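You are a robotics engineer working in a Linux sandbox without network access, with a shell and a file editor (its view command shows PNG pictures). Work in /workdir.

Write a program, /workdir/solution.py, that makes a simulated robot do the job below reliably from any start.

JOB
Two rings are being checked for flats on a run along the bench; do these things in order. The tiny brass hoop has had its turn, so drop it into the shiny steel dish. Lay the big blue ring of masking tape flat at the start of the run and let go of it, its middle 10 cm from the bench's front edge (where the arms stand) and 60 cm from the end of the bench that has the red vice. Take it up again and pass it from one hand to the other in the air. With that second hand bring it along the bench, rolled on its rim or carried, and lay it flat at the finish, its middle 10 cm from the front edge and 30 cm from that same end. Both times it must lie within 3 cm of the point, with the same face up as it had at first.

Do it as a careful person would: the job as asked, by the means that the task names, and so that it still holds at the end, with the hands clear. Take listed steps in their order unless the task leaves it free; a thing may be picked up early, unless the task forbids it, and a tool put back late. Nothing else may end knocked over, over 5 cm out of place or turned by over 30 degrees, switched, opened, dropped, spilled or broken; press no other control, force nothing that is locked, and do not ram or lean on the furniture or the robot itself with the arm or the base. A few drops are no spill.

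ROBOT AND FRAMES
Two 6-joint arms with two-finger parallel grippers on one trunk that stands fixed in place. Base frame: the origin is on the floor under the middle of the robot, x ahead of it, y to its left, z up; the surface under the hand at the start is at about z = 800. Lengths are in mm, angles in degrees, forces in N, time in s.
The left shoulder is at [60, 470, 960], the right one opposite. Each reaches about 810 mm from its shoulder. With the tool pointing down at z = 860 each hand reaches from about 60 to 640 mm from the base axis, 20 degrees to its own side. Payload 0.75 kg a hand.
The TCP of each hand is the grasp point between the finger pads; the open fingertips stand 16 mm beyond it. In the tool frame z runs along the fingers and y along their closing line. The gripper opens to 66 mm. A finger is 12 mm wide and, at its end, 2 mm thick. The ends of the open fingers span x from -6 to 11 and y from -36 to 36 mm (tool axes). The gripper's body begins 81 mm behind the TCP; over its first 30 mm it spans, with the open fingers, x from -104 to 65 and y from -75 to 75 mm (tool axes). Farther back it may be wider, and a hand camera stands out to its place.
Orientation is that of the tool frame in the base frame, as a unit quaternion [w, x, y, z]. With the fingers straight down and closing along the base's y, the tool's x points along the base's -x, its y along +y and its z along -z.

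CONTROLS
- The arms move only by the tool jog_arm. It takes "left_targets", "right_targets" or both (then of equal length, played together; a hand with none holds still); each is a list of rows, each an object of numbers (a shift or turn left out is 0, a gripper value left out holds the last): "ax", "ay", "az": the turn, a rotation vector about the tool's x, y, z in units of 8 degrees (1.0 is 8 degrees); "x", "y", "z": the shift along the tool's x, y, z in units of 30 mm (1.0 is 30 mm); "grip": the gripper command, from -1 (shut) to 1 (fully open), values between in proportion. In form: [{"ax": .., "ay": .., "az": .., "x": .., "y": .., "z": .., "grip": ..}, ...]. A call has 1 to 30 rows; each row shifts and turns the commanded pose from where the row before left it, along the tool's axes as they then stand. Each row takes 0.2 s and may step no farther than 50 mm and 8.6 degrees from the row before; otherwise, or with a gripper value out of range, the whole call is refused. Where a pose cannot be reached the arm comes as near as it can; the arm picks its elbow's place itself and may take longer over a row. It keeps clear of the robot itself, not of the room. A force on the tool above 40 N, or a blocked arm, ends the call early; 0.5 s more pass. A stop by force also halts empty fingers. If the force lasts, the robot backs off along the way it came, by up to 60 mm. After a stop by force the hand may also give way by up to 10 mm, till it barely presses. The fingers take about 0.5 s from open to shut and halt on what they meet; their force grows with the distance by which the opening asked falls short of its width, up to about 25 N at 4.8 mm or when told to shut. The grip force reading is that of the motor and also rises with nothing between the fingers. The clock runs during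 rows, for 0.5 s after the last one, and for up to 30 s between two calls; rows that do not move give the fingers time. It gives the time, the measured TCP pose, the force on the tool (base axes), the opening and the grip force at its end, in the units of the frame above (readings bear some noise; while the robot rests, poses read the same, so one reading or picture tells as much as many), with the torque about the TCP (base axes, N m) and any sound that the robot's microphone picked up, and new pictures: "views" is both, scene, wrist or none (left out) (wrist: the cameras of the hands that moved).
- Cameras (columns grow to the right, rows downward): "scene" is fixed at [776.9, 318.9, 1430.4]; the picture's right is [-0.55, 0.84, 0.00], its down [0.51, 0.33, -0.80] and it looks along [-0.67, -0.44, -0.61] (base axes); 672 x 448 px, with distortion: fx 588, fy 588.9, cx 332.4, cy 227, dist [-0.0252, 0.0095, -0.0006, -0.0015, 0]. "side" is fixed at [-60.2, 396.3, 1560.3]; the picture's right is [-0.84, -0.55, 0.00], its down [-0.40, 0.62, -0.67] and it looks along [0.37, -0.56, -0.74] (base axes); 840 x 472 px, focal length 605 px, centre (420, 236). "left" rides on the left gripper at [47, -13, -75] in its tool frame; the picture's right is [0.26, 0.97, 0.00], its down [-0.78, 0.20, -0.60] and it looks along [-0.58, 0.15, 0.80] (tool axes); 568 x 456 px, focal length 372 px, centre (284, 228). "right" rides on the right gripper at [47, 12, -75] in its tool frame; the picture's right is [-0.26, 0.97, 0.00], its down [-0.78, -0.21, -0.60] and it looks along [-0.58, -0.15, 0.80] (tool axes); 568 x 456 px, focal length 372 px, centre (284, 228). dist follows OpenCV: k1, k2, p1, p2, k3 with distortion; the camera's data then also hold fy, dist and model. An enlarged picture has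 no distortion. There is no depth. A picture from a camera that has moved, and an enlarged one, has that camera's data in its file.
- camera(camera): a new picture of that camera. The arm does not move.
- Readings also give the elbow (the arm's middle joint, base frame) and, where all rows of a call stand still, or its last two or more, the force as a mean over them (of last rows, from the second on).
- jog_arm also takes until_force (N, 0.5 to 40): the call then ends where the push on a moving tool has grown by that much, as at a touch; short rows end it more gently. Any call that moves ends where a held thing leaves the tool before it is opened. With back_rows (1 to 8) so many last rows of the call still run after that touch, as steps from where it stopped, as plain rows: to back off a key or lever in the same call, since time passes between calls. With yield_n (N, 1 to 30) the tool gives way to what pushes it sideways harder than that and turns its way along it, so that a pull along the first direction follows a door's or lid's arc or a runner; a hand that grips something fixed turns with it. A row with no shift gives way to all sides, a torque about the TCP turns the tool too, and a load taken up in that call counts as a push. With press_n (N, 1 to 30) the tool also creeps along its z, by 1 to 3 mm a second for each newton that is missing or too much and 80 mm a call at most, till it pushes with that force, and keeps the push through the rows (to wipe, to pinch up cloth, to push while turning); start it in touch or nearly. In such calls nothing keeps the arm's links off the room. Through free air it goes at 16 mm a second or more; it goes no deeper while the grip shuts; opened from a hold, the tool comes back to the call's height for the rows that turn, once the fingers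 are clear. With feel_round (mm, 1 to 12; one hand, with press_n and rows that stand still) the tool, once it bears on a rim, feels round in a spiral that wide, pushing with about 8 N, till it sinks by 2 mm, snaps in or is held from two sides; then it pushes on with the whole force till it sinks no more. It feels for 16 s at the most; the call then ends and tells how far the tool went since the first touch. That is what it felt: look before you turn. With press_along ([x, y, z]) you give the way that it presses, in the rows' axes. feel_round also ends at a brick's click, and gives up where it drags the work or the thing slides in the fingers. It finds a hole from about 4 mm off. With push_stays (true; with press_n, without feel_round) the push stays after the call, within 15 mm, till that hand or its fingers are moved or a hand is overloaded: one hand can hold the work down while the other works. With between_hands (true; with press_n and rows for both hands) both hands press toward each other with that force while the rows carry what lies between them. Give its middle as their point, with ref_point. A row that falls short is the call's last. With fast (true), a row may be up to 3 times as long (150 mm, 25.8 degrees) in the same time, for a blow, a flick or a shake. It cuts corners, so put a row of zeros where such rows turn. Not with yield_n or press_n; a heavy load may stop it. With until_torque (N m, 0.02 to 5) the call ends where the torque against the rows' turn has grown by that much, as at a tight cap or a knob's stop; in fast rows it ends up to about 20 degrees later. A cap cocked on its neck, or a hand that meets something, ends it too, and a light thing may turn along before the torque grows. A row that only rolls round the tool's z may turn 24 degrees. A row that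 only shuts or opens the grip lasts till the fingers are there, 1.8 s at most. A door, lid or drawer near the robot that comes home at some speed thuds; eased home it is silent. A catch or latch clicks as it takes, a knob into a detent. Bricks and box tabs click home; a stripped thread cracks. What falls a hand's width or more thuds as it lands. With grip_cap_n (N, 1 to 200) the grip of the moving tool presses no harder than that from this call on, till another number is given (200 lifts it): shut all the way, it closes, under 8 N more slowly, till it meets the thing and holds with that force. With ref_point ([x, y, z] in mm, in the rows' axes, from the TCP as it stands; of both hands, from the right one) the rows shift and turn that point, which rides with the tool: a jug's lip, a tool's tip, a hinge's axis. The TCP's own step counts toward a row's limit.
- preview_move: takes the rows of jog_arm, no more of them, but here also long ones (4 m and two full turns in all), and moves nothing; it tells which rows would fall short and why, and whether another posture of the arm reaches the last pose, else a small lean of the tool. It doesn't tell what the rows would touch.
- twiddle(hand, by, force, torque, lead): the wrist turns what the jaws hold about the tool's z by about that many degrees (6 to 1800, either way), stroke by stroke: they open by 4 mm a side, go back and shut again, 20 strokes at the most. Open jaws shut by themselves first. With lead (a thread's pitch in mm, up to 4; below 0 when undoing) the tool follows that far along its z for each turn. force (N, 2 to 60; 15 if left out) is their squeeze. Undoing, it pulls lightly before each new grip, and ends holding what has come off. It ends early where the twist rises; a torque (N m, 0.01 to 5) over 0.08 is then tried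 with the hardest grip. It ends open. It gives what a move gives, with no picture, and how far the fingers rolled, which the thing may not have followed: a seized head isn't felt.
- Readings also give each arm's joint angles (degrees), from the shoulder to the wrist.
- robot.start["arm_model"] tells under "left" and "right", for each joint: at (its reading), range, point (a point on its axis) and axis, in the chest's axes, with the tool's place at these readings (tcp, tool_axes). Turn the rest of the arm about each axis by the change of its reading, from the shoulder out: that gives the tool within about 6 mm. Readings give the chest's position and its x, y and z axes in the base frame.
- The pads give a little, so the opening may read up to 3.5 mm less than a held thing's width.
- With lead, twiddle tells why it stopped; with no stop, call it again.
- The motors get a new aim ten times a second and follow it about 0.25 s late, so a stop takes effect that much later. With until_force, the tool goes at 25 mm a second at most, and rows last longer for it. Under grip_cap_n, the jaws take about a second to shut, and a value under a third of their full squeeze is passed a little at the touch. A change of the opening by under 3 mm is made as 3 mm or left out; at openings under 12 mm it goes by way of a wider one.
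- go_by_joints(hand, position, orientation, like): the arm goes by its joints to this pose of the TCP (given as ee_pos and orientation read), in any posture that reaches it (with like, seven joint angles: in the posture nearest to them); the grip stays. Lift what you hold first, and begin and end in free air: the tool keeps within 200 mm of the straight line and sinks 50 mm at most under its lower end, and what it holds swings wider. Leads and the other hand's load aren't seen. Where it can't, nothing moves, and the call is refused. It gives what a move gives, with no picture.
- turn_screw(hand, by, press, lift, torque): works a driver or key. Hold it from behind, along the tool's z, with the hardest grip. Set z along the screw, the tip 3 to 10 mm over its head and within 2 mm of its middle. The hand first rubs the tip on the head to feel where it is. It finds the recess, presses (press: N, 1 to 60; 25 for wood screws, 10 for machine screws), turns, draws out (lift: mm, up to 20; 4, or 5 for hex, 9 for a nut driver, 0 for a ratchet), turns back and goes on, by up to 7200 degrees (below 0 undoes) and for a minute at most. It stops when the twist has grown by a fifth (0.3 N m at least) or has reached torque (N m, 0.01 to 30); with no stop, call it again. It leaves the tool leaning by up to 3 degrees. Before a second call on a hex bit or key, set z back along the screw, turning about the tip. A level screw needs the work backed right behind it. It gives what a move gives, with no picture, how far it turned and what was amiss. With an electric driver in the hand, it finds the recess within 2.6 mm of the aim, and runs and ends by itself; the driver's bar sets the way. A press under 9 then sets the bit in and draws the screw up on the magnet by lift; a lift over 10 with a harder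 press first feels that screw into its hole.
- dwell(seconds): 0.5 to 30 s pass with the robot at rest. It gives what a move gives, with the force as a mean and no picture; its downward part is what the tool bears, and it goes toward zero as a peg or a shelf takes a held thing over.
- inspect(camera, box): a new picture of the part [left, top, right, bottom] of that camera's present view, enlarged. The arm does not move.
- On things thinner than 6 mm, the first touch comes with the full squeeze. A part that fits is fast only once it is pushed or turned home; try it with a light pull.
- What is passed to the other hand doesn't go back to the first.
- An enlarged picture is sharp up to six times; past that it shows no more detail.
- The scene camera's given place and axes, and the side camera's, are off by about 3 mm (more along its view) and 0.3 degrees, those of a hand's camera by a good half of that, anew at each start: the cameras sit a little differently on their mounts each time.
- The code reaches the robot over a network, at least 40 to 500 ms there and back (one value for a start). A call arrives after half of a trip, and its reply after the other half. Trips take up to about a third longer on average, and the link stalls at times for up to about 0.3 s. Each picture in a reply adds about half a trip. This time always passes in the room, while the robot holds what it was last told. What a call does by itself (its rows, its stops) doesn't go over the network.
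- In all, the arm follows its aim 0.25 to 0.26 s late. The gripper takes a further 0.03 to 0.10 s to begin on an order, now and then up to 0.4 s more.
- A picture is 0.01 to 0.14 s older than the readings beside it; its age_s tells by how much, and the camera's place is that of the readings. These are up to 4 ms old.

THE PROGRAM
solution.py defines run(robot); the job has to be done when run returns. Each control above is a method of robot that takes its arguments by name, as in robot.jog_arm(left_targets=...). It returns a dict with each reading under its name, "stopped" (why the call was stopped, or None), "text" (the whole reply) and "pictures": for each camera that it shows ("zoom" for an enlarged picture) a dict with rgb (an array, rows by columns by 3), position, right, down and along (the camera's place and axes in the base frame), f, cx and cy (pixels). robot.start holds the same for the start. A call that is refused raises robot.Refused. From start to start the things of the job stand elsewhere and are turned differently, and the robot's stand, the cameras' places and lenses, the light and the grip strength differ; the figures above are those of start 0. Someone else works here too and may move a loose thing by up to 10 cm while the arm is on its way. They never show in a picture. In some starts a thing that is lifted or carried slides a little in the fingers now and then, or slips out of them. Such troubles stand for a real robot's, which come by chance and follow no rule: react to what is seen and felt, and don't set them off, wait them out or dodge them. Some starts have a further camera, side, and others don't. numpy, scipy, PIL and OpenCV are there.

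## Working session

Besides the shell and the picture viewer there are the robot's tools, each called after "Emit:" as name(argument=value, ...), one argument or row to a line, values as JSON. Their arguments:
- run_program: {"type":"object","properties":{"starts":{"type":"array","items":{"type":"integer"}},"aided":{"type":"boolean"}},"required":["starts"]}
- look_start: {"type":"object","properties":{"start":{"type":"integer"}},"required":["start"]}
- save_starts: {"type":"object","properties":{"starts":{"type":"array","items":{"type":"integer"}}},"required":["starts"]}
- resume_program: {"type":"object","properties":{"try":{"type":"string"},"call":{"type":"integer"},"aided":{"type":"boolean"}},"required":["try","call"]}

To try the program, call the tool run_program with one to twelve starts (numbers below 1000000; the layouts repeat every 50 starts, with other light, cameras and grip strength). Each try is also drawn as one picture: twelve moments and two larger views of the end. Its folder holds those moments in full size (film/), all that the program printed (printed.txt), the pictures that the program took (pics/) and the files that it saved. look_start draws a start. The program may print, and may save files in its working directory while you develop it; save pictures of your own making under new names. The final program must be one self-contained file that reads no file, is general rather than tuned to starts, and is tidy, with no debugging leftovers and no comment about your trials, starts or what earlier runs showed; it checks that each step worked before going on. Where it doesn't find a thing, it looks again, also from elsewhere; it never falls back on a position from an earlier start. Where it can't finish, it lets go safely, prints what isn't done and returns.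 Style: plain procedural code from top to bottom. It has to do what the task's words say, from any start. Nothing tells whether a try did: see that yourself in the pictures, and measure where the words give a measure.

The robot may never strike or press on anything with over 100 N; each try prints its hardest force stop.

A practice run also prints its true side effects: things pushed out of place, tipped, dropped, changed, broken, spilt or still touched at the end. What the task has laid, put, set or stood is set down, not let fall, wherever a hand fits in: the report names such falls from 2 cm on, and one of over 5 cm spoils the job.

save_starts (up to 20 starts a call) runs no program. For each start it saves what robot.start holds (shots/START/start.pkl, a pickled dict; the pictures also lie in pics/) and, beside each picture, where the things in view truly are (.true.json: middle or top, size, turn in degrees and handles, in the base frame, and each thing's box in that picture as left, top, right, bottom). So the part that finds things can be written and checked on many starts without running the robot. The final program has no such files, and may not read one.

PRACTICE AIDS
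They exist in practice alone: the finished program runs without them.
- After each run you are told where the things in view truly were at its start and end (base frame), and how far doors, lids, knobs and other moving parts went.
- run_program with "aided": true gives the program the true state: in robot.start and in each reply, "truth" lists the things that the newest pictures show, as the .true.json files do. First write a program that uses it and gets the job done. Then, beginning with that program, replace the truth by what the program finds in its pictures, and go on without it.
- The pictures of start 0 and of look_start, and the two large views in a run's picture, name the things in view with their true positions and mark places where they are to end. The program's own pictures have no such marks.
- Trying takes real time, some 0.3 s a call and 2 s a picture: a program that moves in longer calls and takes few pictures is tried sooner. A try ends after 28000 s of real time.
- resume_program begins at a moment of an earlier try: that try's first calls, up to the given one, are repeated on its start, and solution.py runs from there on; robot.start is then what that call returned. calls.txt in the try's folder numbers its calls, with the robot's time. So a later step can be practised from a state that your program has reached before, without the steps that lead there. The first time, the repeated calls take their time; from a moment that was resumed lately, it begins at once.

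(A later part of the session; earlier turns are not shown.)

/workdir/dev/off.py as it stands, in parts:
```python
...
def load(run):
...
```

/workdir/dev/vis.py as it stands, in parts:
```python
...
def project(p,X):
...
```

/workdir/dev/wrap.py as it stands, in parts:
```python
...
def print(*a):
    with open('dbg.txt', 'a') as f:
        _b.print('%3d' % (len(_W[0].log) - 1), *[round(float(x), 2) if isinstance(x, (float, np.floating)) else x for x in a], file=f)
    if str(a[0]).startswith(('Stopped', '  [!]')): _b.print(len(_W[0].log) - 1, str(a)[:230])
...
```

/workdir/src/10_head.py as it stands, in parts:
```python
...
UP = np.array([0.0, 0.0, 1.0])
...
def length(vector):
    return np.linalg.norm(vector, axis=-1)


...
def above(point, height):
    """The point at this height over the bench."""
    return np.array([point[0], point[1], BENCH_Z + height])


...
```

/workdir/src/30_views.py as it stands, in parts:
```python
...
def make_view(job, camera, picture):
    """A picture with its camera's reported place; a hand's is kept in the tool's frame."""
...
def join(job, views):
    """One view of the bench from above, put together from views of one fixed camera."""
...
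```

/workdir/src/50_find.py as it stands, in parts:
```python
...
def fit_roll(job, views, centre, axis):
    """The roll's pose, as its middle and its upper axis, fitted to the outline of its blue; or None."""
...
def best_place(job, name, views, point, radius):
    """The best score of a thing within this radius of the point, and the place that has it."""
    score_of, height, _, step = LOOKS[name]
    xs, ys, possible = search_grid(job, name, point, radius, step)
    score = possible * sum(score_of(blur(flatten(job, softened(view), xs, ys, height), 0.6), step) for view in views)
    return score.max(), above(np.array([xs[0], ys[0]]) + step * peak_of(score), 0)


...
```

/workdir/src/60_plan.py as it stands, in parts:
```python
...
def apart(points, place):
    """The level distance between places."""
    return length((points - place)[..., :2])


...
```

Emit:
run_program(
  starts=[7349,51238,90427,3141,66010,812305,24418,470033,1522,38714,905546,12601],
)

```text
start 7349: the program ran to its end; ended at 430 s after 232 calls; force stops 0; side effects: none; picture: runs/038_start7349/film.png
truly, at the start (base frame, mm): mast hoop middle [315.0, -42.0, 801.0], turned 88.0 degrees; parts dish top [429.0, -119.0, 810.0], turned -147.0 degrees; masking tape middle [490.0, -305.0, 812.0], turned 179.0 degrees; bench front strip top [420.0, -500.0, 800.0], turned -90.0 degrees; steel parts dish middle [429.0, -119.0, 815.0], turned -147.0 degrees; pin vice middle [621.0, -359.0, 810.0], turned -22.0 degrees; glue tube cap middle [636.0, -329.0, 810.0], turned -141.0 degrees
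truly, at the end (base frame, mm): mast hoop middle [431.0, -121.0, 811.0], turned 108.0 degrees; parts dish top [431.0, -120.0, 810.0], turned -155.0 degrees; masking tape middle [390.0, 148.0, 812.0], turned -171.0 degrees; bench front strip top [420.0, -500.0, 800.0], turned -90.0 degrees
truly, parts that move: vice knob turns from 0 (shut) to 2160 (open) degrees: 0 at the start, 0 to 0 on the way, 0 at the end; vice jaw slides from 0 (shut) to 18 (open) mm: 0 at the start, 0 to 0 on the way, 0 at the end; sanding disc turns from 0 (shut) to 360 (open) degrees: 0 at the start, 0 to 0 on the way, 0 at the end; sander switch turns from -12 (shut) to 12 (open) degrees: -12 at the start, -12 to -12 on the way, -12 at the end
Done: dropping the hoop into the dish.
Done: laying the roll at the start.
Done: passing the roll from hand to hand.
Done: laying the roll at the finish.
Done: the last check.

start 51238: the program ran to its end; ended at 437 s after 189 calls; force stops 0; side effects: none; picture: runs/038_start51238/film.png
truly, at the start (base frame, mm): mast hoop middle [287.0, -167.0, 801.0], turned -12.0 degrees; parts dish top [480.0, -14.0, 810.0], turned -111.0 degrees; masking tape middle [450.0, -240.0, 812.0], turned -90.0 degrees; bench front strip top [370.0, -550.0, 800.0], turned -90.0 degrees; steel parts dish middle [480.0, -14.0, 815.0], turned -111.0 degrees; vice knob middle [546.0, 240.0, 830.0], turned to 0.0 degrees (shut 0.0, open 2160.0); vice jaw middle [613.0, 240.0, 844.0], slid to 0.0 (shut 0.0, open 18.0); pencil middle [675.0, -100.0, 804.0], turned -86.0 degrees
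truly, at the end (base frame, mm): mast hoop middle [477.0, -14.0, 811.0], turned 36.0 degrees; parts dish top [480.0, -14.0, 810.0], turned -111.0 degrees; masking tape middle [341.0, 96.0, 812.0], turned -117.0 degrees; bench front strip top [370.0, -550.0, 800.0], turned -90.0 degrees
truly, parts that move: vice knob turns from 0 (shut) to 2160 (open) degrees: 0 at the start, 0 to 0 on the way, 0 at the end; vice jaw slides from 0 (shut) to 18 (open) mm: 0 at the start, 0 to 0 on the way, 0 at the end; sanding disc turns from 0 (shut) to 360 (open) degrees: 0 at the start, 0 to 0 on the way, 0 at the end; sander switch turns from -12 (shut) to 12 (open) degrees: -12 at the start, -12 to -12 on the way, -12 at the end
Done: dropping the hoop into the dish.
Done: laying the roll at the start.
Done: passing the roll from hand to hand.
Done: laying the roll at the finish.
Done: the last check.

start 90427: the program ran to its end; ended at 351 s after 195 calls; force stops 0; side effects: none; picture: runs/038_start90427/film.png
truly, at the start (base frame, mm): mast hoop middle [204.0, -102.0, 801.0], turned 96.0 degrees; parts dish top [399.0, 2.0, 810.0], turned -151.0 degrees; masking tape middle [382.0, -144.0, 812.0], turned 84.0 degrees; bench front strip top [320.0, -500.0, 800.0], turned -90.0 degrees; steel parts dish middle [399.0, 2.0, 815.0], turned -151.0 degrees; pin vice middle [521.0, -359.0, 810.0], turned -22.0 degrees; glue tube cap middle [536.0, -329.0, 810.0], turned -141.0 degrees; marker cap middle [555.0, -273.0, 807.0], turned 156.0 degrees; steel rule middle [561.0, -280.0, 803.0], turned 151.0 degrees; glue tube middle [548.0, -344.0, 807.0], turned -141.0 degrees; vice knob middle [496.0, 290.0, 830.0], turned to 0.0 degrees (shut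 0.0, open 2160.0); flat marker middle [607.0, -297.0, 807.0], turned 156.0 degrees; lime strip middle [606.0, -318.0, 804.0], turned 151.0 degrees; black bottle cap middle [589.0, -375.0, 807.0], turned -90.0 degrees; paper scrap middle [595.0, -352.0, 804.0], its own corners [[570.0, -340.0, 803.0], [574.0, -387.0, 803.0], [634.0, -362.0, 804.0], [615.0, -331.0, 806.0]], 100% lying open; nail file middle [582.0, -401.0, 805.0], turned -12.0 degrees
truly, at the end (base frame, mm): mast hoop middle [393.0, -5.0, 811.0], turned 154.0 degrees; parts dish top [399.0, 2.0, 810.0], turned -150.0 degrees; masking tape middle [292.0, 145.0, 812.0], turned 59.0 degrees; bench front strip top [320.0, -500.0, 800.0], turned -90.0 degrees
truly, parts that move: vice knob turns from 0 (shut) to 2160 (open) degrees: 0 at the start, 0 to 0 on the way, 0 at the end; vice jaw slides from 0 (shut) to 18 (open) mm: 0 at the start, 0 to 0 on the way, 0 at the end; sanding disc turns from 0 (shut) to 360 (open) degrees: 0 at the start, 0 to 0 on the way, 0 at the end
Done: dropping the hoop into the dish.
Done: laying the roll at the start.
Done: passing the roll from hand to hand.
Done: laying the roll at the finish.
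Done: the last check.

start 3141: the program ran to its end; ended at 435 s after 241 calls; force stops 0; side effects: none; picture: runs/038_start3141/film.png
truly, at the start (base frame, mm): mast hoop middle [391.0, -26.0, 801.0], turned 110.0 degrees; parts dish top [338.0, -127.0, 810.0], turned -25.0 degrees; masking tape middle [436.0, -288.0, 812.0], turned -171.0 degrees; bench front strip top [370.0, -550.0, 800.0], turned -90.0 degrees; steel parts dish middle [338.0, -127.0, 815.0], turned -25.0 degrees; pin vice middle [571.0, -409.0, 810.0], turned -22.0 degrees; glue tube cap middle [586.0, -379.0, 810.0], turned -141.0 degrees; glue tube middle [598.0, -394.0, 807.0], turned -141.0 degrees; marker cap middle [605.0, -323.0, 807.0], turned 156.0 degrees; steel rule middle [611.0, -330.0, 803.0], turned 151.0 degrees; black bottle cap middle [639.0, -425.0, 807.0], turned -90.0 degrees; nail file middle [632.0, -451.0, 805.0], turned -12.0 degrees; paper scrap middle [645.0, -402.0, 804.0], its own corners [[620.0, -390.0, 803.0], [624.0, -437.0, 803.0], [684.0, -412.0, 804.0], [665.0, -381.0, 806.0]], 100% lying open; lime strip middle [656.0, -368.0, 804.0], turned 151.0 degrees; flat marker middle [657.0, -347.0, 807.0], turned 156.0 degrees; fighting top middle [631.0, -503.0, 805.0], turned -86.0 degrees
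truly, at the end (base frame, mm): mast hoop middle [339.0, -128.0, 811.0], turned 156.0 degrees; parts dish top [338.0, -125.0, 810.0], turned -30.0 degrees; masking tape middle [341.0, 98.0, 812.0], turned 166.0 degrees; bench front strip top [370.0, -550.0, 800.0], turned -90.0 degrees
truly, parts that move: vice knob turns from 0 (shut) to 2160 (open) degrees: 0 at the start, 0 to 0 on the way, 0 at the end; vice jaw slides from 0 (shut) to 18 (open) mm: 0 at the start, 0 to 0 on the way, 0 at the end; sanding disc turns from 0 (shut) to 360 (open) degrees: 0 at the start, 0 to 0 on the way, 0 at the end
Done: dropping the hoop into the dish.
Done: laying the roll at the start.
Done: passing the roll from hand to hand.
Done: laying the roll at the finish.
Done: the last check.

start 66010: the program ran to its end; ended at 329 s after 181 calls; force stops 0; side effects: none; picture: runs/038_start66010/film.png
truly, at the start (base frame, mm): mast hoop middle [314.0, -57.0, 801.0], turned 81.0 degrees; parts dish top [488.0, -35.0, 810.0], turned 16.0 degrees; masking tape middle [450.0, -190.0, 812.0], turned -90.0 degrees; bench front strip top [370.0, -500.0, 800.0], turned -90.0 degrees; steel parts dish middle [488.0, -35.0, 815.0], turned 16.0 degrees; vice knob middle [546.0, 290.0, 830.0], turned to 0.0 degrees (shut 0.0, open 2160.0); vice jaw middle [613.0, 290.0, 844.0], slid to 0.0 (shut 0.0, open 18.0); pin vice middle [571.0, -359.0, 810.0], turned -22.0 degrees; glue tube cap middle [586.0, -329.0, 810.0], turned -141.0 degrees; marker cap middle [605.0, -274.0, 807.0], turned 156.0 degrees; pencil middle [675.0, -50.0, 804.0], turned -86.0 degrees; steel rule middle [611.0, -280.0, 803.0], turned 151.0 degrees
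truly, at the end (base frame, mm): mast hoop middle [483.0, -39.0, 811.0], turned 127.0 degrees; parts dish top [488.0, -35.0, 810.0], turned 16.0 degrees; masking tape middle [341.0, 149.0, 812.0], turned -106.0 degrees
truly, parts that move: vice knob turns from 0 (shut) to 2160 (open) degrees: 0 at the start, 0 to 0 on the way, 0 at the end; vice jaw slides from 0 (shut) to 18 (open) mm: 0 at the start, 0 to 0 on the way, 0 at the end; sanding disc turns from 0 (shut) to 360 (open) degrees: 0 at the start, 0 to 0 on the way, 0 at the end; sander switch turns from -12 (shut) to 12 (open) degrees: -12 at the start, -12 to -12 on the way, -12 at the end
Done: dropping the hoop into the dish.
Done: laying the roll at the start.
Done: passing the roll from hand to hand.
Done: laying the roll at the finish.
Done: the last check.

start 812305: the program ran to its end; ended at 313 s after 168 calls; force stops 0; side effects: none; picture: runs/038_start812305/film.png
truly, at the start (base frame, mm): mast hoop middle [212.0, -6.0, 801.0], turned 80.0 degrees; parts dish top [415.0, 8.0, 810.0], turned -57.0 degrees; masking tape middle [393.0, -159.0, 812.0], turned 86.0 degrees; steel parts dish middle [415.0, 8.0, 815.0], turned -57.0 degrees; vice knob middle [496.0, 290.0, 830.0], turned to 0.0 degrees (shut 0.0, open 2160.0); vice jaw middle [563.0, 290.0, 844.0], slid to 0.0 (shut 0.0, open 18.0); marker cap middle [555.0, -274.0, 807.0], turned 156.0 degrees; pencil middle [625.0, -50.0, 804.0], turned -86.0 degrees; glue tube cap middle [536.0, -329.0, 810.0], turned -141.0 degrees; pin vice middle [521.0, -359.0, 810.0], turned -22.0 degrees; steel rule middle [561.0, -280.0, 803.0], turned 151.0 degrees; glue tube middle [548.0, -344.0, 807.0], turned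 -141.0 degrees; sanding block middle [720.0, 180.0, 815.0], turned -10.0 degrees; flat marker middle [607.0, -297.0, 807.0], turned 156.0 degrees; lime strip middle [606.0, -318.0, 804.0], turned 151.0 degrees
truly, at the end (base frame, mm): mast hoop middle [408.0, 15.0, 811.0], turned 27.0 degrees; parts dish top [415.0, 8.0, 810.0], turned -57.0 degrees; masking tape middle [294.0, 145.0, 812.0], turned 54.0 degrees; bench front strip top [320.0, -500.0, 800.0], turned -90.0 degrees
truly, parts that move: vice knob turns from 0 (shut) to 2160 (open) degrees: 0 at the start, 0 to 0 on the way, 0 at the end; vice jaw slides from 0 (shut) to 18 (open) mm: 0 at the start, 0 to 0 on the way, 0 at the end; sanding disc turns from 0 (shut) to 360 (open) degrees: 0 at the start, 0 to 0 on the way, 0 at the end; sander switch turns from -12 (shut) to 12 (open) degrees: -12 at the start, -12 to -12 on the way, -12 at the end
Done: dropping the hoop into the dish.
Done: laying the roll at the start.
Done: passing the roll from hand to hand.
Done: laying the roll at the finish.
Done: the last check.

start 24418: the program ran to its end; ended at 333 s after 187 calls; force stops 0; side effects: none; picture: runs/038_start24418/film.png
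truly, at the start (base frame, mm): mast hoop middle [337.0, -177.0, 801.0], turned -176.0 degrees; parts dish top [419.0, -46.0, 810.0], turned -17.0 degrees; masking tape middle [435.0, -277.0, 812.0], turned 171.0 degrees; bench front strip top [370.0, -500.0, 800.0], turned -90.0 degrees; steel parts dish middle [419.0, -46.0, 815.0], turned -17.0 degrees; vice knob middle [546.0, 290.0, 830.0], turned to 0.0 degrees (shut 0.0, open 2160.0)
truly, at the end (base frame, mm): mast hoop middle [419.0, -45.0, 811.0], turned -125.0 degrees; parts dish top [419.0, -46.0, 810.0], turned -17.0 degrees; masking tape middle [342.0, 146.0, 812.0], turned 160.0 degrees; bench front strip top [370.0, -500.0, 800.0], turned -90.0 degrees
truly, parts that move: vice knob turns from 0 (shut) to 2160 (open) degrees: 0 at the start, 0 to 0 on the way, 0 at the end; vice jaw slides from 0 (shut) to 18 (open) mm: 0 at the start, 0 to 0 on the way, 0 at the end; sanding disc turns from 0 (shut) to 360 (open) degrees: 0 at the start, 0 to 0 on the way, 0 at the end
Done: dropping the hoop into the dish.
Done: laying the roll at the start.
Done: passing the roll from hand to hand.
Done: laying the roll at the finish.
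Done: the last check.

start 470033: the program ran to its end; ended at 365 s after 177 calls; force stops 0; side effects: none; picture: runs/038_start470033/film.png
truly, at the start (base frame, mm): mast hoop middle [263.0, 41.0, 801.0], turned 61.0 degrees; parts dish top [472.0, 67.0, 810.0], turned 3.0 degrees; masking tape middle [445.0, -227.0, 812.0], turned 80.0 degrees; bench front strip top [370.0, -500.0, 800.0], turned -90.0 degrees; steel parts dish middle [472.0, 67.0, 815.0], turned 3.0 degrees; vice knob middle [546.0, 290.0, 830.0], turned to 0.0 degrees (shut 0.0, open 2160.0)
truly, at the end (base frame, mm): mast hoop middle [467.0, 73.0, 811.0], turned 17.0 degrees; parts dish top [472.0, 67.0, 810.0], turned 4.0 degrees; masking tape middle [341.0, 147.0, 812.0], turned 71.0 degrees; bench front strip top [370.0, -500.0, 800.0], turned -90.0 degrees
truly, parts that move: vice knob turns from 0 (shut) to 2160 (open) degrees: 0 at the start, 0 to 0 on the way, 0 at the end; vice jaw slides from 0 (shut) to 18 (open) mm: 0 at the start, 0 to 0 on the way, 0 at the end; sanding disc turns from 0 (shut) to 360 (open) degrees: 0 at the start, 0 to 0 on the way, 0 at the end; sander switch turns from -12 (shut) to 12 (open) degrees: -12 at the start, -12 to -12 on the way, -12 at the end
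Done: dropping the hoop into the dish.
Done: laying the roll at the start.
Done: passing the roll from hand to hand.
Done: laying the roll at the finish.
Done: the last check.

start 1522: the program ran to its end; ended at 365 s after 194 calls; force stops 0; side effects: none; picture: runs/038_start1522/film.png
truly, at the start (base frame, mm): parts dish top [495.0, -28.0, 810.0], turned 176.0 degrees; masking tape middle [433.0, -242.0, 812.0], turned 161.0 degrees; bench front strip top [370.0, -500.0, 800.0], turned -90.0 degrees; steel parts dish middle [495.0, -28.0, 815.0], turned 176.0 degrees; pin vice middle [571.0, -359.0, 810.0], turned -22.0 degrees; glue tube cap middle [586.0, -329.0, 810.0], turned -141.0 degrees; glue tube middle [598.0, -344.0, 807.0], turned -141.0 degrees; marker cap middle [605.0, -274.0, 807.0], turned 156.0 degrees; steel rule middle [611.0, -280.0, 803.0], turned 151.0 degrees; nail file middle [632.0, -401.0, 805.0], turned -12.0 degrees; black bottle cap middle [639.0, -375.0, 807.0], turned -90.0 degrees; walnut batten middle [591.0, -513.0, 804.0], turned -129.0 degrees; paper scrap middle [645.0, -352.0, 804.0], its own corners [[620.0, -340.0, 803.0], [624.0, -387.0, 803.0], [684.0, -362.0, 804.0], [664.0, -331.0, 806.0]], 100% lying open; fighting top middle [630.0, -453.0, 805.0], turned -86.0 degrees; lime strip middle [656.0, -318.0, 804.0], turned 151.0 degrees; vice knob middle [546.0, 290.0, 830.0], turned to 0.0 degrees (shut 0.0, open 2160.0)
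truly, at the end (base frame, mm): mast hoop middle [489.0, -36.0, 811.0], turned 117.0 degrees; parts dish top [495.0, -28.0, 810.0], turned 176.0 degrees; masking tape middle [342.0, 147.0, 812.0], turned 155.0 degrees; bench front strip top [370.0, -500.0, 800.0], turned -90.0 degrees
truly, parts that move: vice knob turns from 0 (shut) to 2160 (open) degrees: 0 at the start, 0 to 0 on the way, 0 at the end; vice jaw slides from 0 (shut) to 18 (open) mm: 0 at the start, 0 to 0 on the way, 0 at the end; sanding disc turns from 0 (shut) to 360 (open) degrees: 0 at the start, 0 to 0 on the way, 0 at the end; sander switch turns from -12 (shut) to 12 (open) degrees: -12 at the start, -12 to -12 on the way, -12 at the end
Done: dropping the hoop into the dish.
Done: laying the roll at the start.
Done: passing the roll from hand to hand.
Done: laying the roll at the finish.
Done: the last check.

start 38714: the program ran to its end; ended at 437 s after 245 calls; force stops 0; side effects: none; picture: runs/038_start38714/film.png
truly, at the start (base frame, mm): mast hoop middle [356.0, -235.0, 801.0], turned 72.0 degrees; parts dish top [447.0, -85.0, 810.0], turned -130.0 degrees; masking tape middle [483.0, -307.0, 812.0], turned -87.0 degrees; bench front strip top [420.0, -550.0, 800.0], turned -90.0 degrees; steel parts dish middle [447.0, -85.0, 815.0], turned -130.0 degrees; vice knob middle [596.0, 240.0, 830.0], turned to 0.0 degrees (shut 0.0, open 2160.0); pin vice middle [621.0, -409.0, 810.0], turned -22.0 degrees; glue tube cap middle [636.0, -379.0, 810.0], turned -141.0 degrees; marker cap middle [655.0, -323.0, 807.0], turned 156.0 degrees; glue tube middle [648.0, -394.0, 807.0], turned -141.0 degrees; steel rule middle [661.0, -330.0, 803.0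], turned 151.0 degrees; vice jaw middle [663.0, 240.0, 844.0], slid to 0.0 (shut 0.0, open 18.0); black bottle cap middle [689.0, -425.0, 807.0], turned -90.0 degrees; lime strip middle [706.0, -368.0, 804.0], turned 151.0 degrees; flat marker middle [707.0, -347.0, 807.0], turned 156.0 degrees; paper scrap middle [695.0, -402.0, 804.0], its own corners [[670.0, -390.0, 803.0], [674.0, -437.0, 803.0], [734.0, -412.0, 804.0], [715.0, -381.0, 806.0]], 100% lying open
truly, at the end (base frame, mm): mast hoop middle [447.0, -84.0, 811.0], turned 34.0 degrees; parts dish top [447.0, -85.0, 810.0], turned -130.0 degrees; masking tape middle [390.0, 98.0, 812.0], turned -96.0 degrees; bench front strip top [420.0, -550.0, 800.0], turned -90.0 degrees
truly, parts that move: vice knob turns from 0 (shut) to 2160 (open) degrees: 0 at the start, 0 to 0 on the way, 0 at the end; vice jaw slides from 0 (shut) to 18 (open) mm: 0 at the start, 0 to 0 on the way, 0 at the end; sanding disc turns from 0 (shut) to 360 (open) degrees: 0 at the start, 0 to 0 on the way, 0 at the end
Done: dropping the hoop into the dish.
Done: laying the roll at the start.
Done: passing the roll from hand to hand.
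Done: laying the roll at the finish.
Done: the last check.

start 905546: the program ran to its end; ended at 426 s after 246 calls; force stops 0; side effects: none; picture: runs/038_start905546/film.png
truly, at the start (base frame, mm): mast hoop middle [254.0, -45.0, 801.0], turned -53.0 degrees; parts dish top [454.0, -34.0, 810.0], turned 107.0 degrees; masking tape middle [450.0, -240.0, 812.0], turned -90.0 degrees; bench front strip top [370.0, -550.0, 800.0], turned -90.0 degrees; steel parts dish middle [454.0, -34.0, 815.0], turned 107.0 degrees; vice knob middle [546.0, 240.0, 830.0], turned to 0.0 degrees (shut 0.0, open 2160.0); vice jaw middle [613.0, 240.0, 844.0], slid to 0.0 (shut 0.0, open 18.0); pencil middle [675.0, -100.0, 804.0], turned -86.0 degrees; marker cap middle [605.0, -324.0, 807.0], turned 156.0 degrees; glue tube cap middle [586.0, -379.0, 810.0], turned -141.0 degrees; pin vice middle [571.0, -409.0, 810.0], turned -22.0 degrees; steel rule middle [611.0, -330.0, 803.0], turned 151.0 degrees
truly, at the end (base frame, mm): mast hoop middle [450.0, -38.0, 811.0], turned -174.0 degrees; parts dish top [454.0, -34.0, 810.0], turned 107.0 degrees; masking tape middle [342.0, 97.0, 812.0], turned -116.0 degrees; bench front strip top [370.0, -550.0, 800.0], turned -90.0 degrees
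truly, parts that move: vice knob turns from 0 (shut) to 2160 (open) degrees: 0 at the start, 0 to 0 on the way, 0 at the end; vice jaw slides from 0 (shut) to 18 (open) mm: 0 at the start, 0 to 0 on the way, 0 at the end; sanding disc turns from 0 (shut) to 360 (open) degrees: 0 at the start, 0 to 0 on the way, 0 at the end; sander switch turns from -12 (shut) to 12 (open) degrees: -12 at the start, -12 to -12 on the way, -12 at the end
Done: dropping the hoop into the dish.
Done: laying the roll at the start.
Done: passing the roll from hand to hand.
Done: laying the roll at the finish.
Done: the last check.

start 12601: the program ran to its end; ended at 319 s after 182 calls; force stops 0; side effects: none; picture: runs/038_start12601/film.png
truly, at the start (base frame, mm): mast hoop middle [344.0, 91.0, 801.0], turned -170.0 degrees; parts dish top [404.0, -27.0, 810.0], turned 24.0 degrees; masking tape middle [433.0, -192.0, 812.0], turned -74.0 degrees; bench front strip top [370.0, -500.0, 800.0], turned -90.0 degrees; steel parts dish middle [404.0, -27.0, 815.0], turned 24.0 degrees; pin vice middle [571.0, -359.0, 810.0], turned -22.0 degrees; glue tube cap middle [586.0, -329.0, 810.0], turned -141.0 degrees; marker cap middle [605.0, -274.0, 807.0], turned 156.0 degrees; steel rule middle [611.0, -280.0, 803.0], turned 151.0 degrees; glue tube middle [598.0, -344.0, 807.0], turned -141.0 degrees; flat marker middle [657.0, -297.0, 807.0], turned 156.0 degrees; lime strip middle [656.0, -318.0, 804.0], turned 151.0 degrees; black bottle cap middle [639.0, -375.0, 807.0], turned -90.0 degrees; paper scrap middle [645.0, -352.0, 804.0], its own corners [[620.0, -340.0, 803.0], [624.0, -387.0, 803.0], [684.0, -362.0, 804.0], [664.0, -331.0, 806.0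]], 100% lying open; vice knob middle [546.0, 290.0, 830.0], turned to 0.0 degrees (shut 0.0, open 2160.0); nail file middle [632.0, -401.0, 805.0], turned -12.0 degrees
truly, at the end (base frame, mm): mast hoop middle [398.0, -20.0, 811.0], turned 135.0 degrees; parts dish top [404.0, -27.0, 810.0], turned 24.0 degrees; masking tape middle [340.0, 149.0, 812.0], turned -81.0 degrees; bench front strip top [370.0, -500.0, 800.0], turned -90.0 degrees
truly, parts that move: vice knob turns from 0 (shut) to 2160 (open) degrees: 0 at the start, 0 to 0 on the way, 0 at the end; vice jaw slides from 0 (shut) to 18 (open) mm: 0 at the start, 0 to 0 on the way, 0 at the end; sanding disc turns from 0 (shut) to 360 (open) degrees: 0 at the start, 0 to 0 on the way, 0 at the end
Done: dropping the hoop into the dish.
Done: laying the roll at the start.
Done: passing the roll from hand to hand.
Done: laying the roll at the finish.
Done: the last check.
```

```bash
cd /workdir; ls runs/038_start38714/pics | sed -n '1,12p;100,110p'; ls runs/038_start38714/pics | wc -l; cat runs/038_*/calls.txt | cut -d' ' -f4- | sort | uniq -c; f=$(ls runs/038_start38714/pics/*.json 2>/dev/null | tail -1); echo $f; [ -n "$f" ] && head -c 800 $f
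```

```text
000_left.json
000_left.png
000_right.json
000_right.png
000_scene.json
000_scene.png
000_side.json
000_side.png
006_zoom.json
006_zoom.png
007_zoom.json
007_zoom.png
101_zoom.png
102_zoom.json
102_zoom.png
103_zoom.json
103_zoom.png
104_zoom.json
104_zoom.png
105_zoom.json
105_zoom.png
106_zoom.json
106_zoom.png
286
   1312 inspect
   1125 jog_arm
runs/038_start38714/pics/276_zoom.json
{"position": [961.7, 224.3, 1428.4], "right": [-0.44, 0.898, 0.0], "down": [0.5119, 0.2508, -0.8216], "along": [-0.7378, -0.3615, -0.57], "f": 1342.3, "cx": 199.5, "cy": -16.6, "age_s": 0.038}
```

View /workdir/runs/038_start7349/film.png

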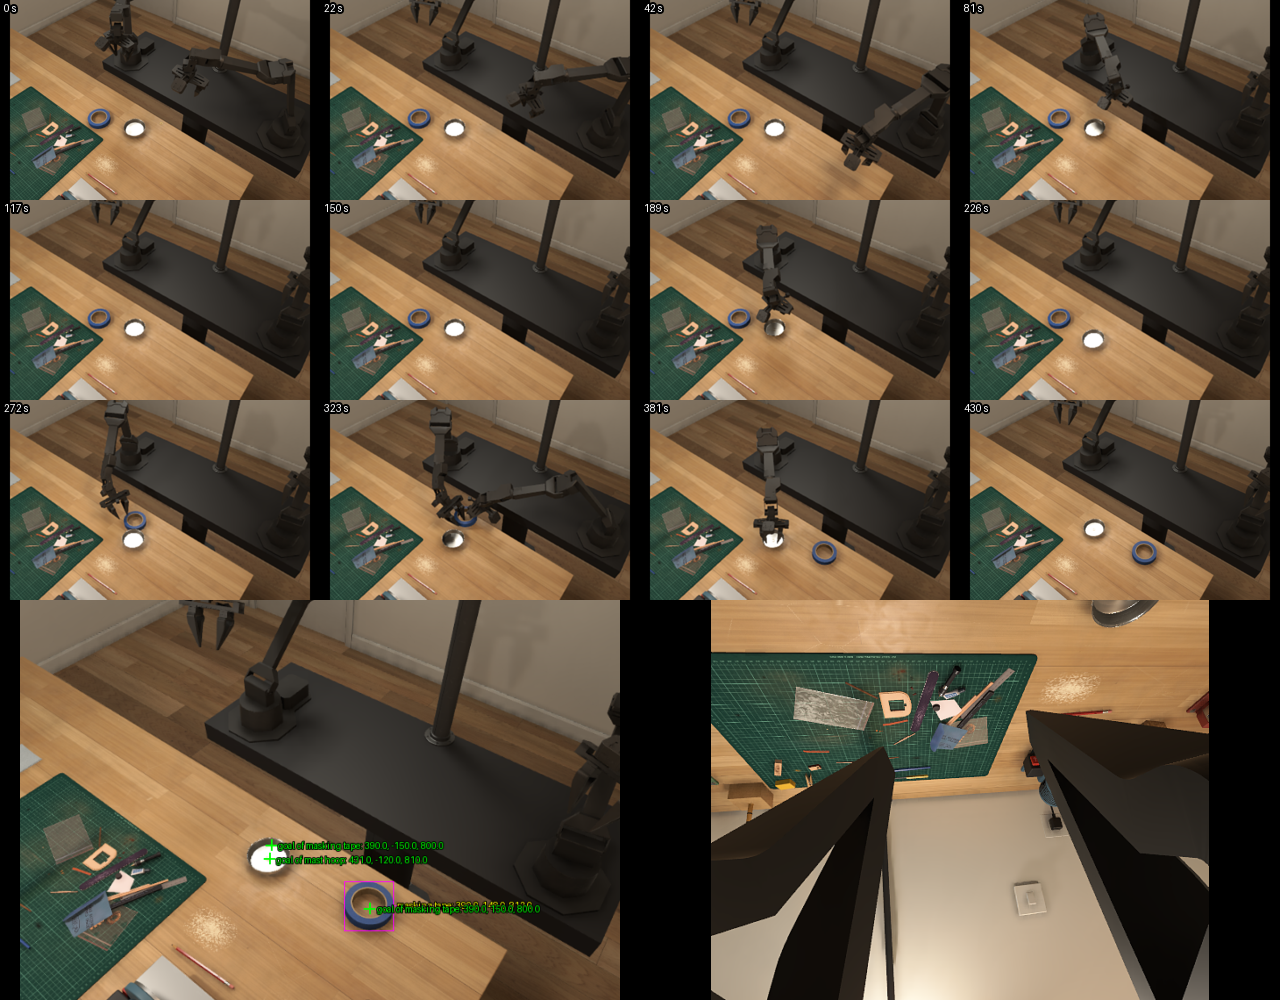

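```bash
cd /workdir && cat > dev/measure.py <<'EOF'
exec(open('/workdir/dev/off.py').read())
import builtins
P=builtins.print; print=lambda *a: None
run=sys.argv[1]; goal=np.array([float(sys.argv[2]),float(sys.argv[3]),800.])
job=SimpleNamespace(camera_errors={'scene':np.zeros(6),'side':np.zeros(6)},places={},corner=goal+[-100,600,0],inward=np.array([1.,0,0]))
fixed={c:np.array(json.load(open(f'{run}/pics/000_{c}.json'))['position']) for c in ('scene','side') if os.path.exists(f'{run}/pics/000_{c}.json')}
seq=[]
for f in sorted(glob.glob(run+'/pics/*_zoom.json')):
    j=json.load(open(f)); cam=next((c for c in fixed if length(fixed[c]-j['position'])<5),None)
    seq.append((cam,j,f))
out=[]; last=None; low=0
for k,(cam,j,f) in enumerate(seq):
    if cam is None and j['position'][2]<918 and not any(o[1][2]>830 for o in out): low+=1
    if k>25 and cam=='scene' and k+1<len(seq) and seq[k+1][0]=='side':
        views=[make_view(job,c,{**jj,'rgb':cv2.imread(ff[:-4]+'png')[...,::-1]}) for c,jj,ff in seq[k:k+2]]
        score,place=best_place(job,'roll',views,goal+[30,120,0],380)
        if score<0.1: continue
        fit=None
        for h in (12.5,55):
            fit=fit or fit_roll(job,views,above(place,h),UP)
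        if fit is None: continue
        whole=all(((project(job,v,fit[0])>40)&(project(job,v,fit[0])<np.array(v.rgb.shape[1::-1])-40)).all() for v in views)
        if whole: out.append((os.path.basename(f)[:3],fit[0],np.degrees(np.arccos(fit[1][2]))))
on=[o for o in out if o[1][2]<826 and apart(o[1],goal)<45]
P(run.split('start')[-1],list(fixed),'at start: off',[int(apart(o[1],goal)) for o in on],'tilt',[int(o[2]) for o in on])
P('    ',' '.join('%s(%d,%d,%d)'%(o[0],*(o[1]-goal)) for o in out))
EOF
while read s x y; do python dev/measure.py runs/038_start$s $x $y > /tmp/m_$s.txt 2>&1 & done <<'EOF'
7349 390 -150
51238 340 -200
90427 290 -150
3141 340 -200
66010 340 -150
812305 290 -150
24418 340 -150
470033 340 -150
1522 340 -150
38714 390 -200
905546 340 -200
12601 340 -150
EOF
wait; cat /tmp/m_*.txt
```

```text
12601 ['scene', 'side'] at start: off [] tilt []
     166(1,20,49) 171(-50,81,49) 179(3,297,54) 183(3,297,54) 189(2,298,12) 195(0,298,6) 207(1,298,9)
1522 ['scene', 'side'] at start: off [2, 3, 2, 2] tilt [2, 2, 1, 3]
     092(56,-179,15) 096(56,-179,15) 102(56,-179,14) 116(0,-1,53) 125(0,-2,20) 131(3,0,15) 137(2,0,15) 142(2,0,15) 147(5,-4,58) 180(1,1,56)
24418 ['scene', 'side'] at start: off [12, 10] tilt [2, 2]
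     087(93,-136,16) 094(93,-136,17) 114(-1,-11,21) 126(-1,-10,16) 136(0,-15,58) 147(0,8,56) 158(0,8,56) 170(-2,10,55) 178(-49,54,55) 186(-5,306,51) 189(-4,288,57) 194(-4,289,17) 213(-2,286,12)
3141 ['scene', 'side'] at start: off [5, 4, 4, 5] tilt [0, 0, 0, 0]
     088(93,-89,18) 101(93,-89,19) 107(52,-15,19) 113(52,-15,18) 120(52,-15,19) 126(52,-16,61) 129(52,-16,61) 133(-1,-6,62) 136(-1,-6,62) 143(-1,-4,23) 149(-1,-4,18) 155(-1,-4,18) 159(-1,-4,19) 164(1,-7,59) 208(-34,19,58) 211(-34,19,58) 216(-39,29,79) 225(-2,294,61) 228(-2,294,61) 232(-1,293,24) 239(-1,292,19) 251(-1,292,19) 261(-1,292,19) 271(-1,292,19)
38714 ['scene', 'side'] at start: off [6, 6, 6, 6] tilt [0, 0, 0, 0]
     136(88,-109,14) 141(88,-109,14) 146(88,-109,55) 154(-3,-4,58) 157(-3,-4,58) 164(-3,-5,19) 171(-3,-5,14) 175(-3,-5,14) 179(-3,-5,14) 184(-2,-9,53) 197(-33,53,56) 204(-33,53,56) 211(-33,53,55) 227(-37,59,53) 230(-37,59,53) 237(-35,51,75) 246(-5,291,51) 249(-5,291,51) 254(-4,294,18) 261(-4,293,13) 275(-4,293,13)
470033 ['scene', 'side'] at start: off [3, 3, 3, 3] tilt [0, 0, 0, 0]
     084(108,-78,8) 089(108,-77,8) 096(106,-78,51) 103(4,0,51) 111(3,0,13) 117(3,0,8) 124(3,0,8) 129(3,0,8) 135(6,-2,48) 139(1,19,49) 146(1,19,49) 153(0,19,49) 170(0,22,48) 186(2,299,13) 192(4,297,9) 203(4,297,9)
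51238 ['scene', 'side'] at start: off [6, 4, 4, 4] tilt [0, 0, 0, 0]
     100(110,-33,11) 107(112,-32,53) 114(1,4,52) 117(1,4,53) 123(1,5,17) 129(0,4,11) 135(0,4,11) 140(0,4,11) 145(2,5,53) 149(1,64,53) 156(1,64,53) 164(1,65,53) 180(0,69,52) 183(0,69,52) 197(0,303,17) 203(0,301,12) 218(0,301,12)
66010 ['scene', 'side'] at start: off [7, 4, 5, 5] tilt [0, 0, 0, 0]
     087(103,-42,13) 094(102,-42,13) 116(-6,-2,18) 123(-4,-1,13) 128(-5,-1,13) 133(-5,-1,13) 176(-4,294,53) 186(-7,295,18) 192(-5,293,14) 207(-6,293,14)
7349 ['scene', 'side'] at start: off [3, 2, 2, 2] tilt [0, 0, 0, 0]
     090(98,-158,6) 104(98,-158,6) 108(98,-158,6) 115(98,-158,7) 121(98,-159,51) 129(1,-4,48) 132(1,-4,49) 137(0,-3,14) 143(0,-2,8) 150(0,-2,8) 159(0,-2,8) 165(1,-7,49) 169(-30,37,49) 176(-30,37,49) 181(-30,37,48) 196(-32,41,48) 199(-32,41,48) 203(-35,27,49) 209(-35,107,50) 213(2,297,54) 222(1,295,14) 229(0,296,9) 262(0,296,9)
812305 ['scene', 'side'] at start: off [2, 2, 2, 2] tilt [0, 0, 0, 0]
     083(102,-10,13) 089(101,-10,13) 110(0,-2,18) 116(0,-2,13) 121(0,-2,13) 126(0,-2,13) 175(3,298,18) 182(3,294,12) 193(3,294,13)
90427 ['scene', 'side'] at start: off [] tilt []
     186(-21,99,46) 191(-23,175,49)
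905546 ['scene', 'side'] at start: off [2, 1, 1, 1] tilt [0, 0, 0, 0]
     144(108,-40,15) 151(108,-40,14) 172(-1,0,21) 178(-1,0,15) 184(-1,0,15) 190(-1,0,15) 196(0,-2,57) 200(-2,57,55) 207(-2,58,55) 213(-2,58,54) 230(-2,63,52) 237(-13,125,53) 241(-13,206,59) 245(0,298,53) 248(0,298,53) 256(0,300,18) 262(0,297,13) 276(0,297,13)
```

```bash
cd /workdir && sed "s/if k>25 and cam=='scene' and k+1<len(seq) and seq\[k+1\]\[0\]=='side':/if k>25 and cam:/; s/seq\[k:k+2\]/seq[k:k+1]/" dev/measure.py > /tmp/m1.py && python /tmp/m1.py runs/038_start12601 340 -150 | cut -c1-700; python /tmp/m1.py runs/038_start90427 290 -150 | cut -c1-700; python - <<'EOF'
import glob,json,cv2,numpy as np,os
rows=[]
for s,end in ((38714,134),(905546,142)):
    ims=[]
    for f in sorted(glob.glob(f'/workdir/runs/038_start{s}/pics/*_zoom.json')):
        n=int(os.path.basename(f)[:3]); j=json.load(open(f))
        if 56<=n<end and j['position'][2]<1100:
            im=cv2.resize(cv2.imread(f[:-4]+'png'),(250,200)); cv2.putText(im,f"{s} {n} z{j['position'][2]:.0f}",(3,14),0,0.45,(255,255,255),1); ims.append(im)
    print(s,len(ims))
    ims=ims[:18]+[np.zeros((200,250,3),np.uint8)]*(18-len(ims))
    rows+=[np.hstack(ims[i:i+6]) for i in (0,6,12)]
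cv2.imwrite('/workdir/v/hoop_retries.png',np.vstack(rows))
EOF
```

```text
12601 ['scene', 'side'] at start: off [7, 1, 6, 3, 6, 4, 7, 0] tilt [0, 0, 0, 0, 0, 0, 0, 0]
     087(99,-42,12) 088(93,-46,9) 093(99,-42,13) 094(93,-43,11) 099(97,-43,54) 100(91,-45,52) 102(96,-44,52) 103(91,-51,48) 107(8,-1,53) 108(2,-2,52) 110(7,-2,51) 111(1,-8,48) 114(7,0,19) 115(0,1,19) 120(5,-1,10) 121(0,-3,9) 126(6,0,10) 127(0,-4,9) 130(7,0,12) 131(0,0,12) 135(6,-5,51) 136(1,-5,52) 139(3,16,50) 140(0,15,52) 146(4,17,51) 147(0,15,52) 151(4,17,51) 153(0,14,51) 163(3,20,51) 164(-2,11,44) 166(2,20,49) 167(-2,1,37) 171(-46,83,54) 172(-52,73,45) 175(-47,162,57) 176(-53,156,51) 179(6,297,58) 180(1,294,51) 183(4,297,53) 184(0,290,46) 189(7,299,21) 190(1,299,16) 195(5,298,14) 196(12,287,16) 207(5,298,13) 208(0,299,12)
90427 ['scene', 'side'] at start: off [3, 3, 1, 11, 1, 9, 1, 7] tilt [0, 0, 0, 0, 0, 0, 0, 0]
     061(93,2,12) 084(93,12,9) 085(91,-1,10) 098(92,10,10) 099(92,0,11) 106(90,9,12) 107(93,3,12) 111(89,10,51) 112(89,0,53) 114(90,11,50) 115(88,-2,52) 118(0,2,54) 119(-5,-20,48) 121(1,3,53) 123(-9,-29,45) 126(-3,0,18) 127(2,-1,18) 132(0,1,11) 133(-1,-11,10) 138(0,1,10) 139(-1,-9,11) 143(-1,0,12) 144(0,-7,12) 148(1,0,51) 149(-2,-17,51) 153(0,2,52) 154(-5,-19,46) 159(0,2,52) 160(-5,-20,46) 165(0,2,51) 166(-5,-18,46) 180(-3,-11,50) 183(-6,-18,47) 187(-21,99,46) 191(-11,204,49) 192(-23,175,49) 195(0,301,56) 196(-3,287,49) 198(0,302,55) 199(-8,281,45) 204(-1,301,16) 205(3,299,17) 211(0,298,12) 212(3,294,13) 222(-1,296,14) 223(2,293,12)
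38714 11
905546 11
```

View /workdir/v/hoop_retries.png

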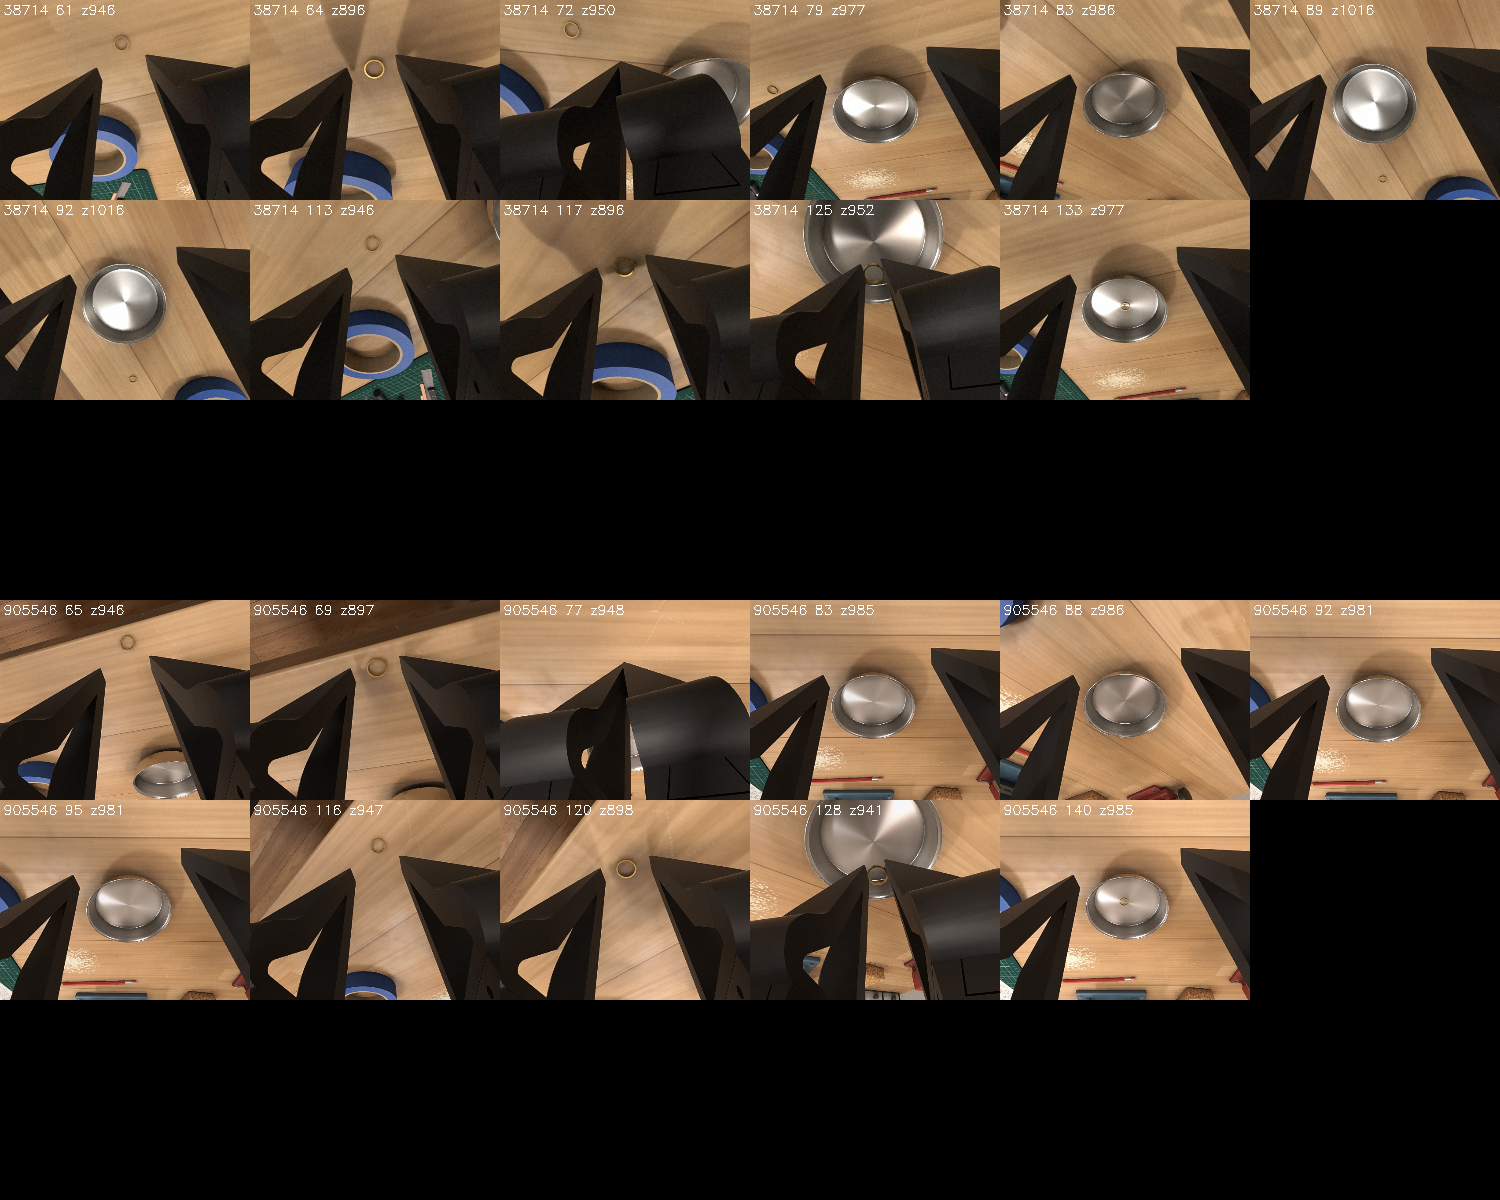

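```bash
cd /workdir && cmp solution.py dev/final_v4.py; cat > dev/pinches.py <<'EOF'
import glob,json,os,sys
for run in sys.argv[1:]:
    print(run.split('start')[-1],[os.path.basename(f)[:3]+':%d'%json.load(open(f))['position'][2] for f in sorted(glob.glob(run+'/pics/*_zoom.json')) if json.load(open(f))['position'][2]<912][:9])
EOF
python dev/pinches.py runs/038_*
```

```text
12601 ['063:895', '095:896', '116:902', '132:906']
1522 ['064:896', '104:896', '127:906', '144:907']
24418 ['066:898', '096:899', '116:904', '133:910']
3141 ['069:895', '122:897', '145:901', '161:907']
38714 ['064:895', '117:895', '143:897', '166:901', '181:905']
470033 ['058:894', '091:899', '113:902', '131:910', '188:910']
51238 ['070:902', '102:901', '125:908', '199:907']
66010 ['067:902', '096:901', '118:907', '188:911']
7349 ['065:900', '117:898', '139:905', '224:907']
812305 ['056:898', '091:901', '112:906', '128:911']
90427 ['078:899', '108:902', '128:906', '145:910']
905546 ['069:897', '120:898', '153:897', '174:902', '192:907', '258:910']
```

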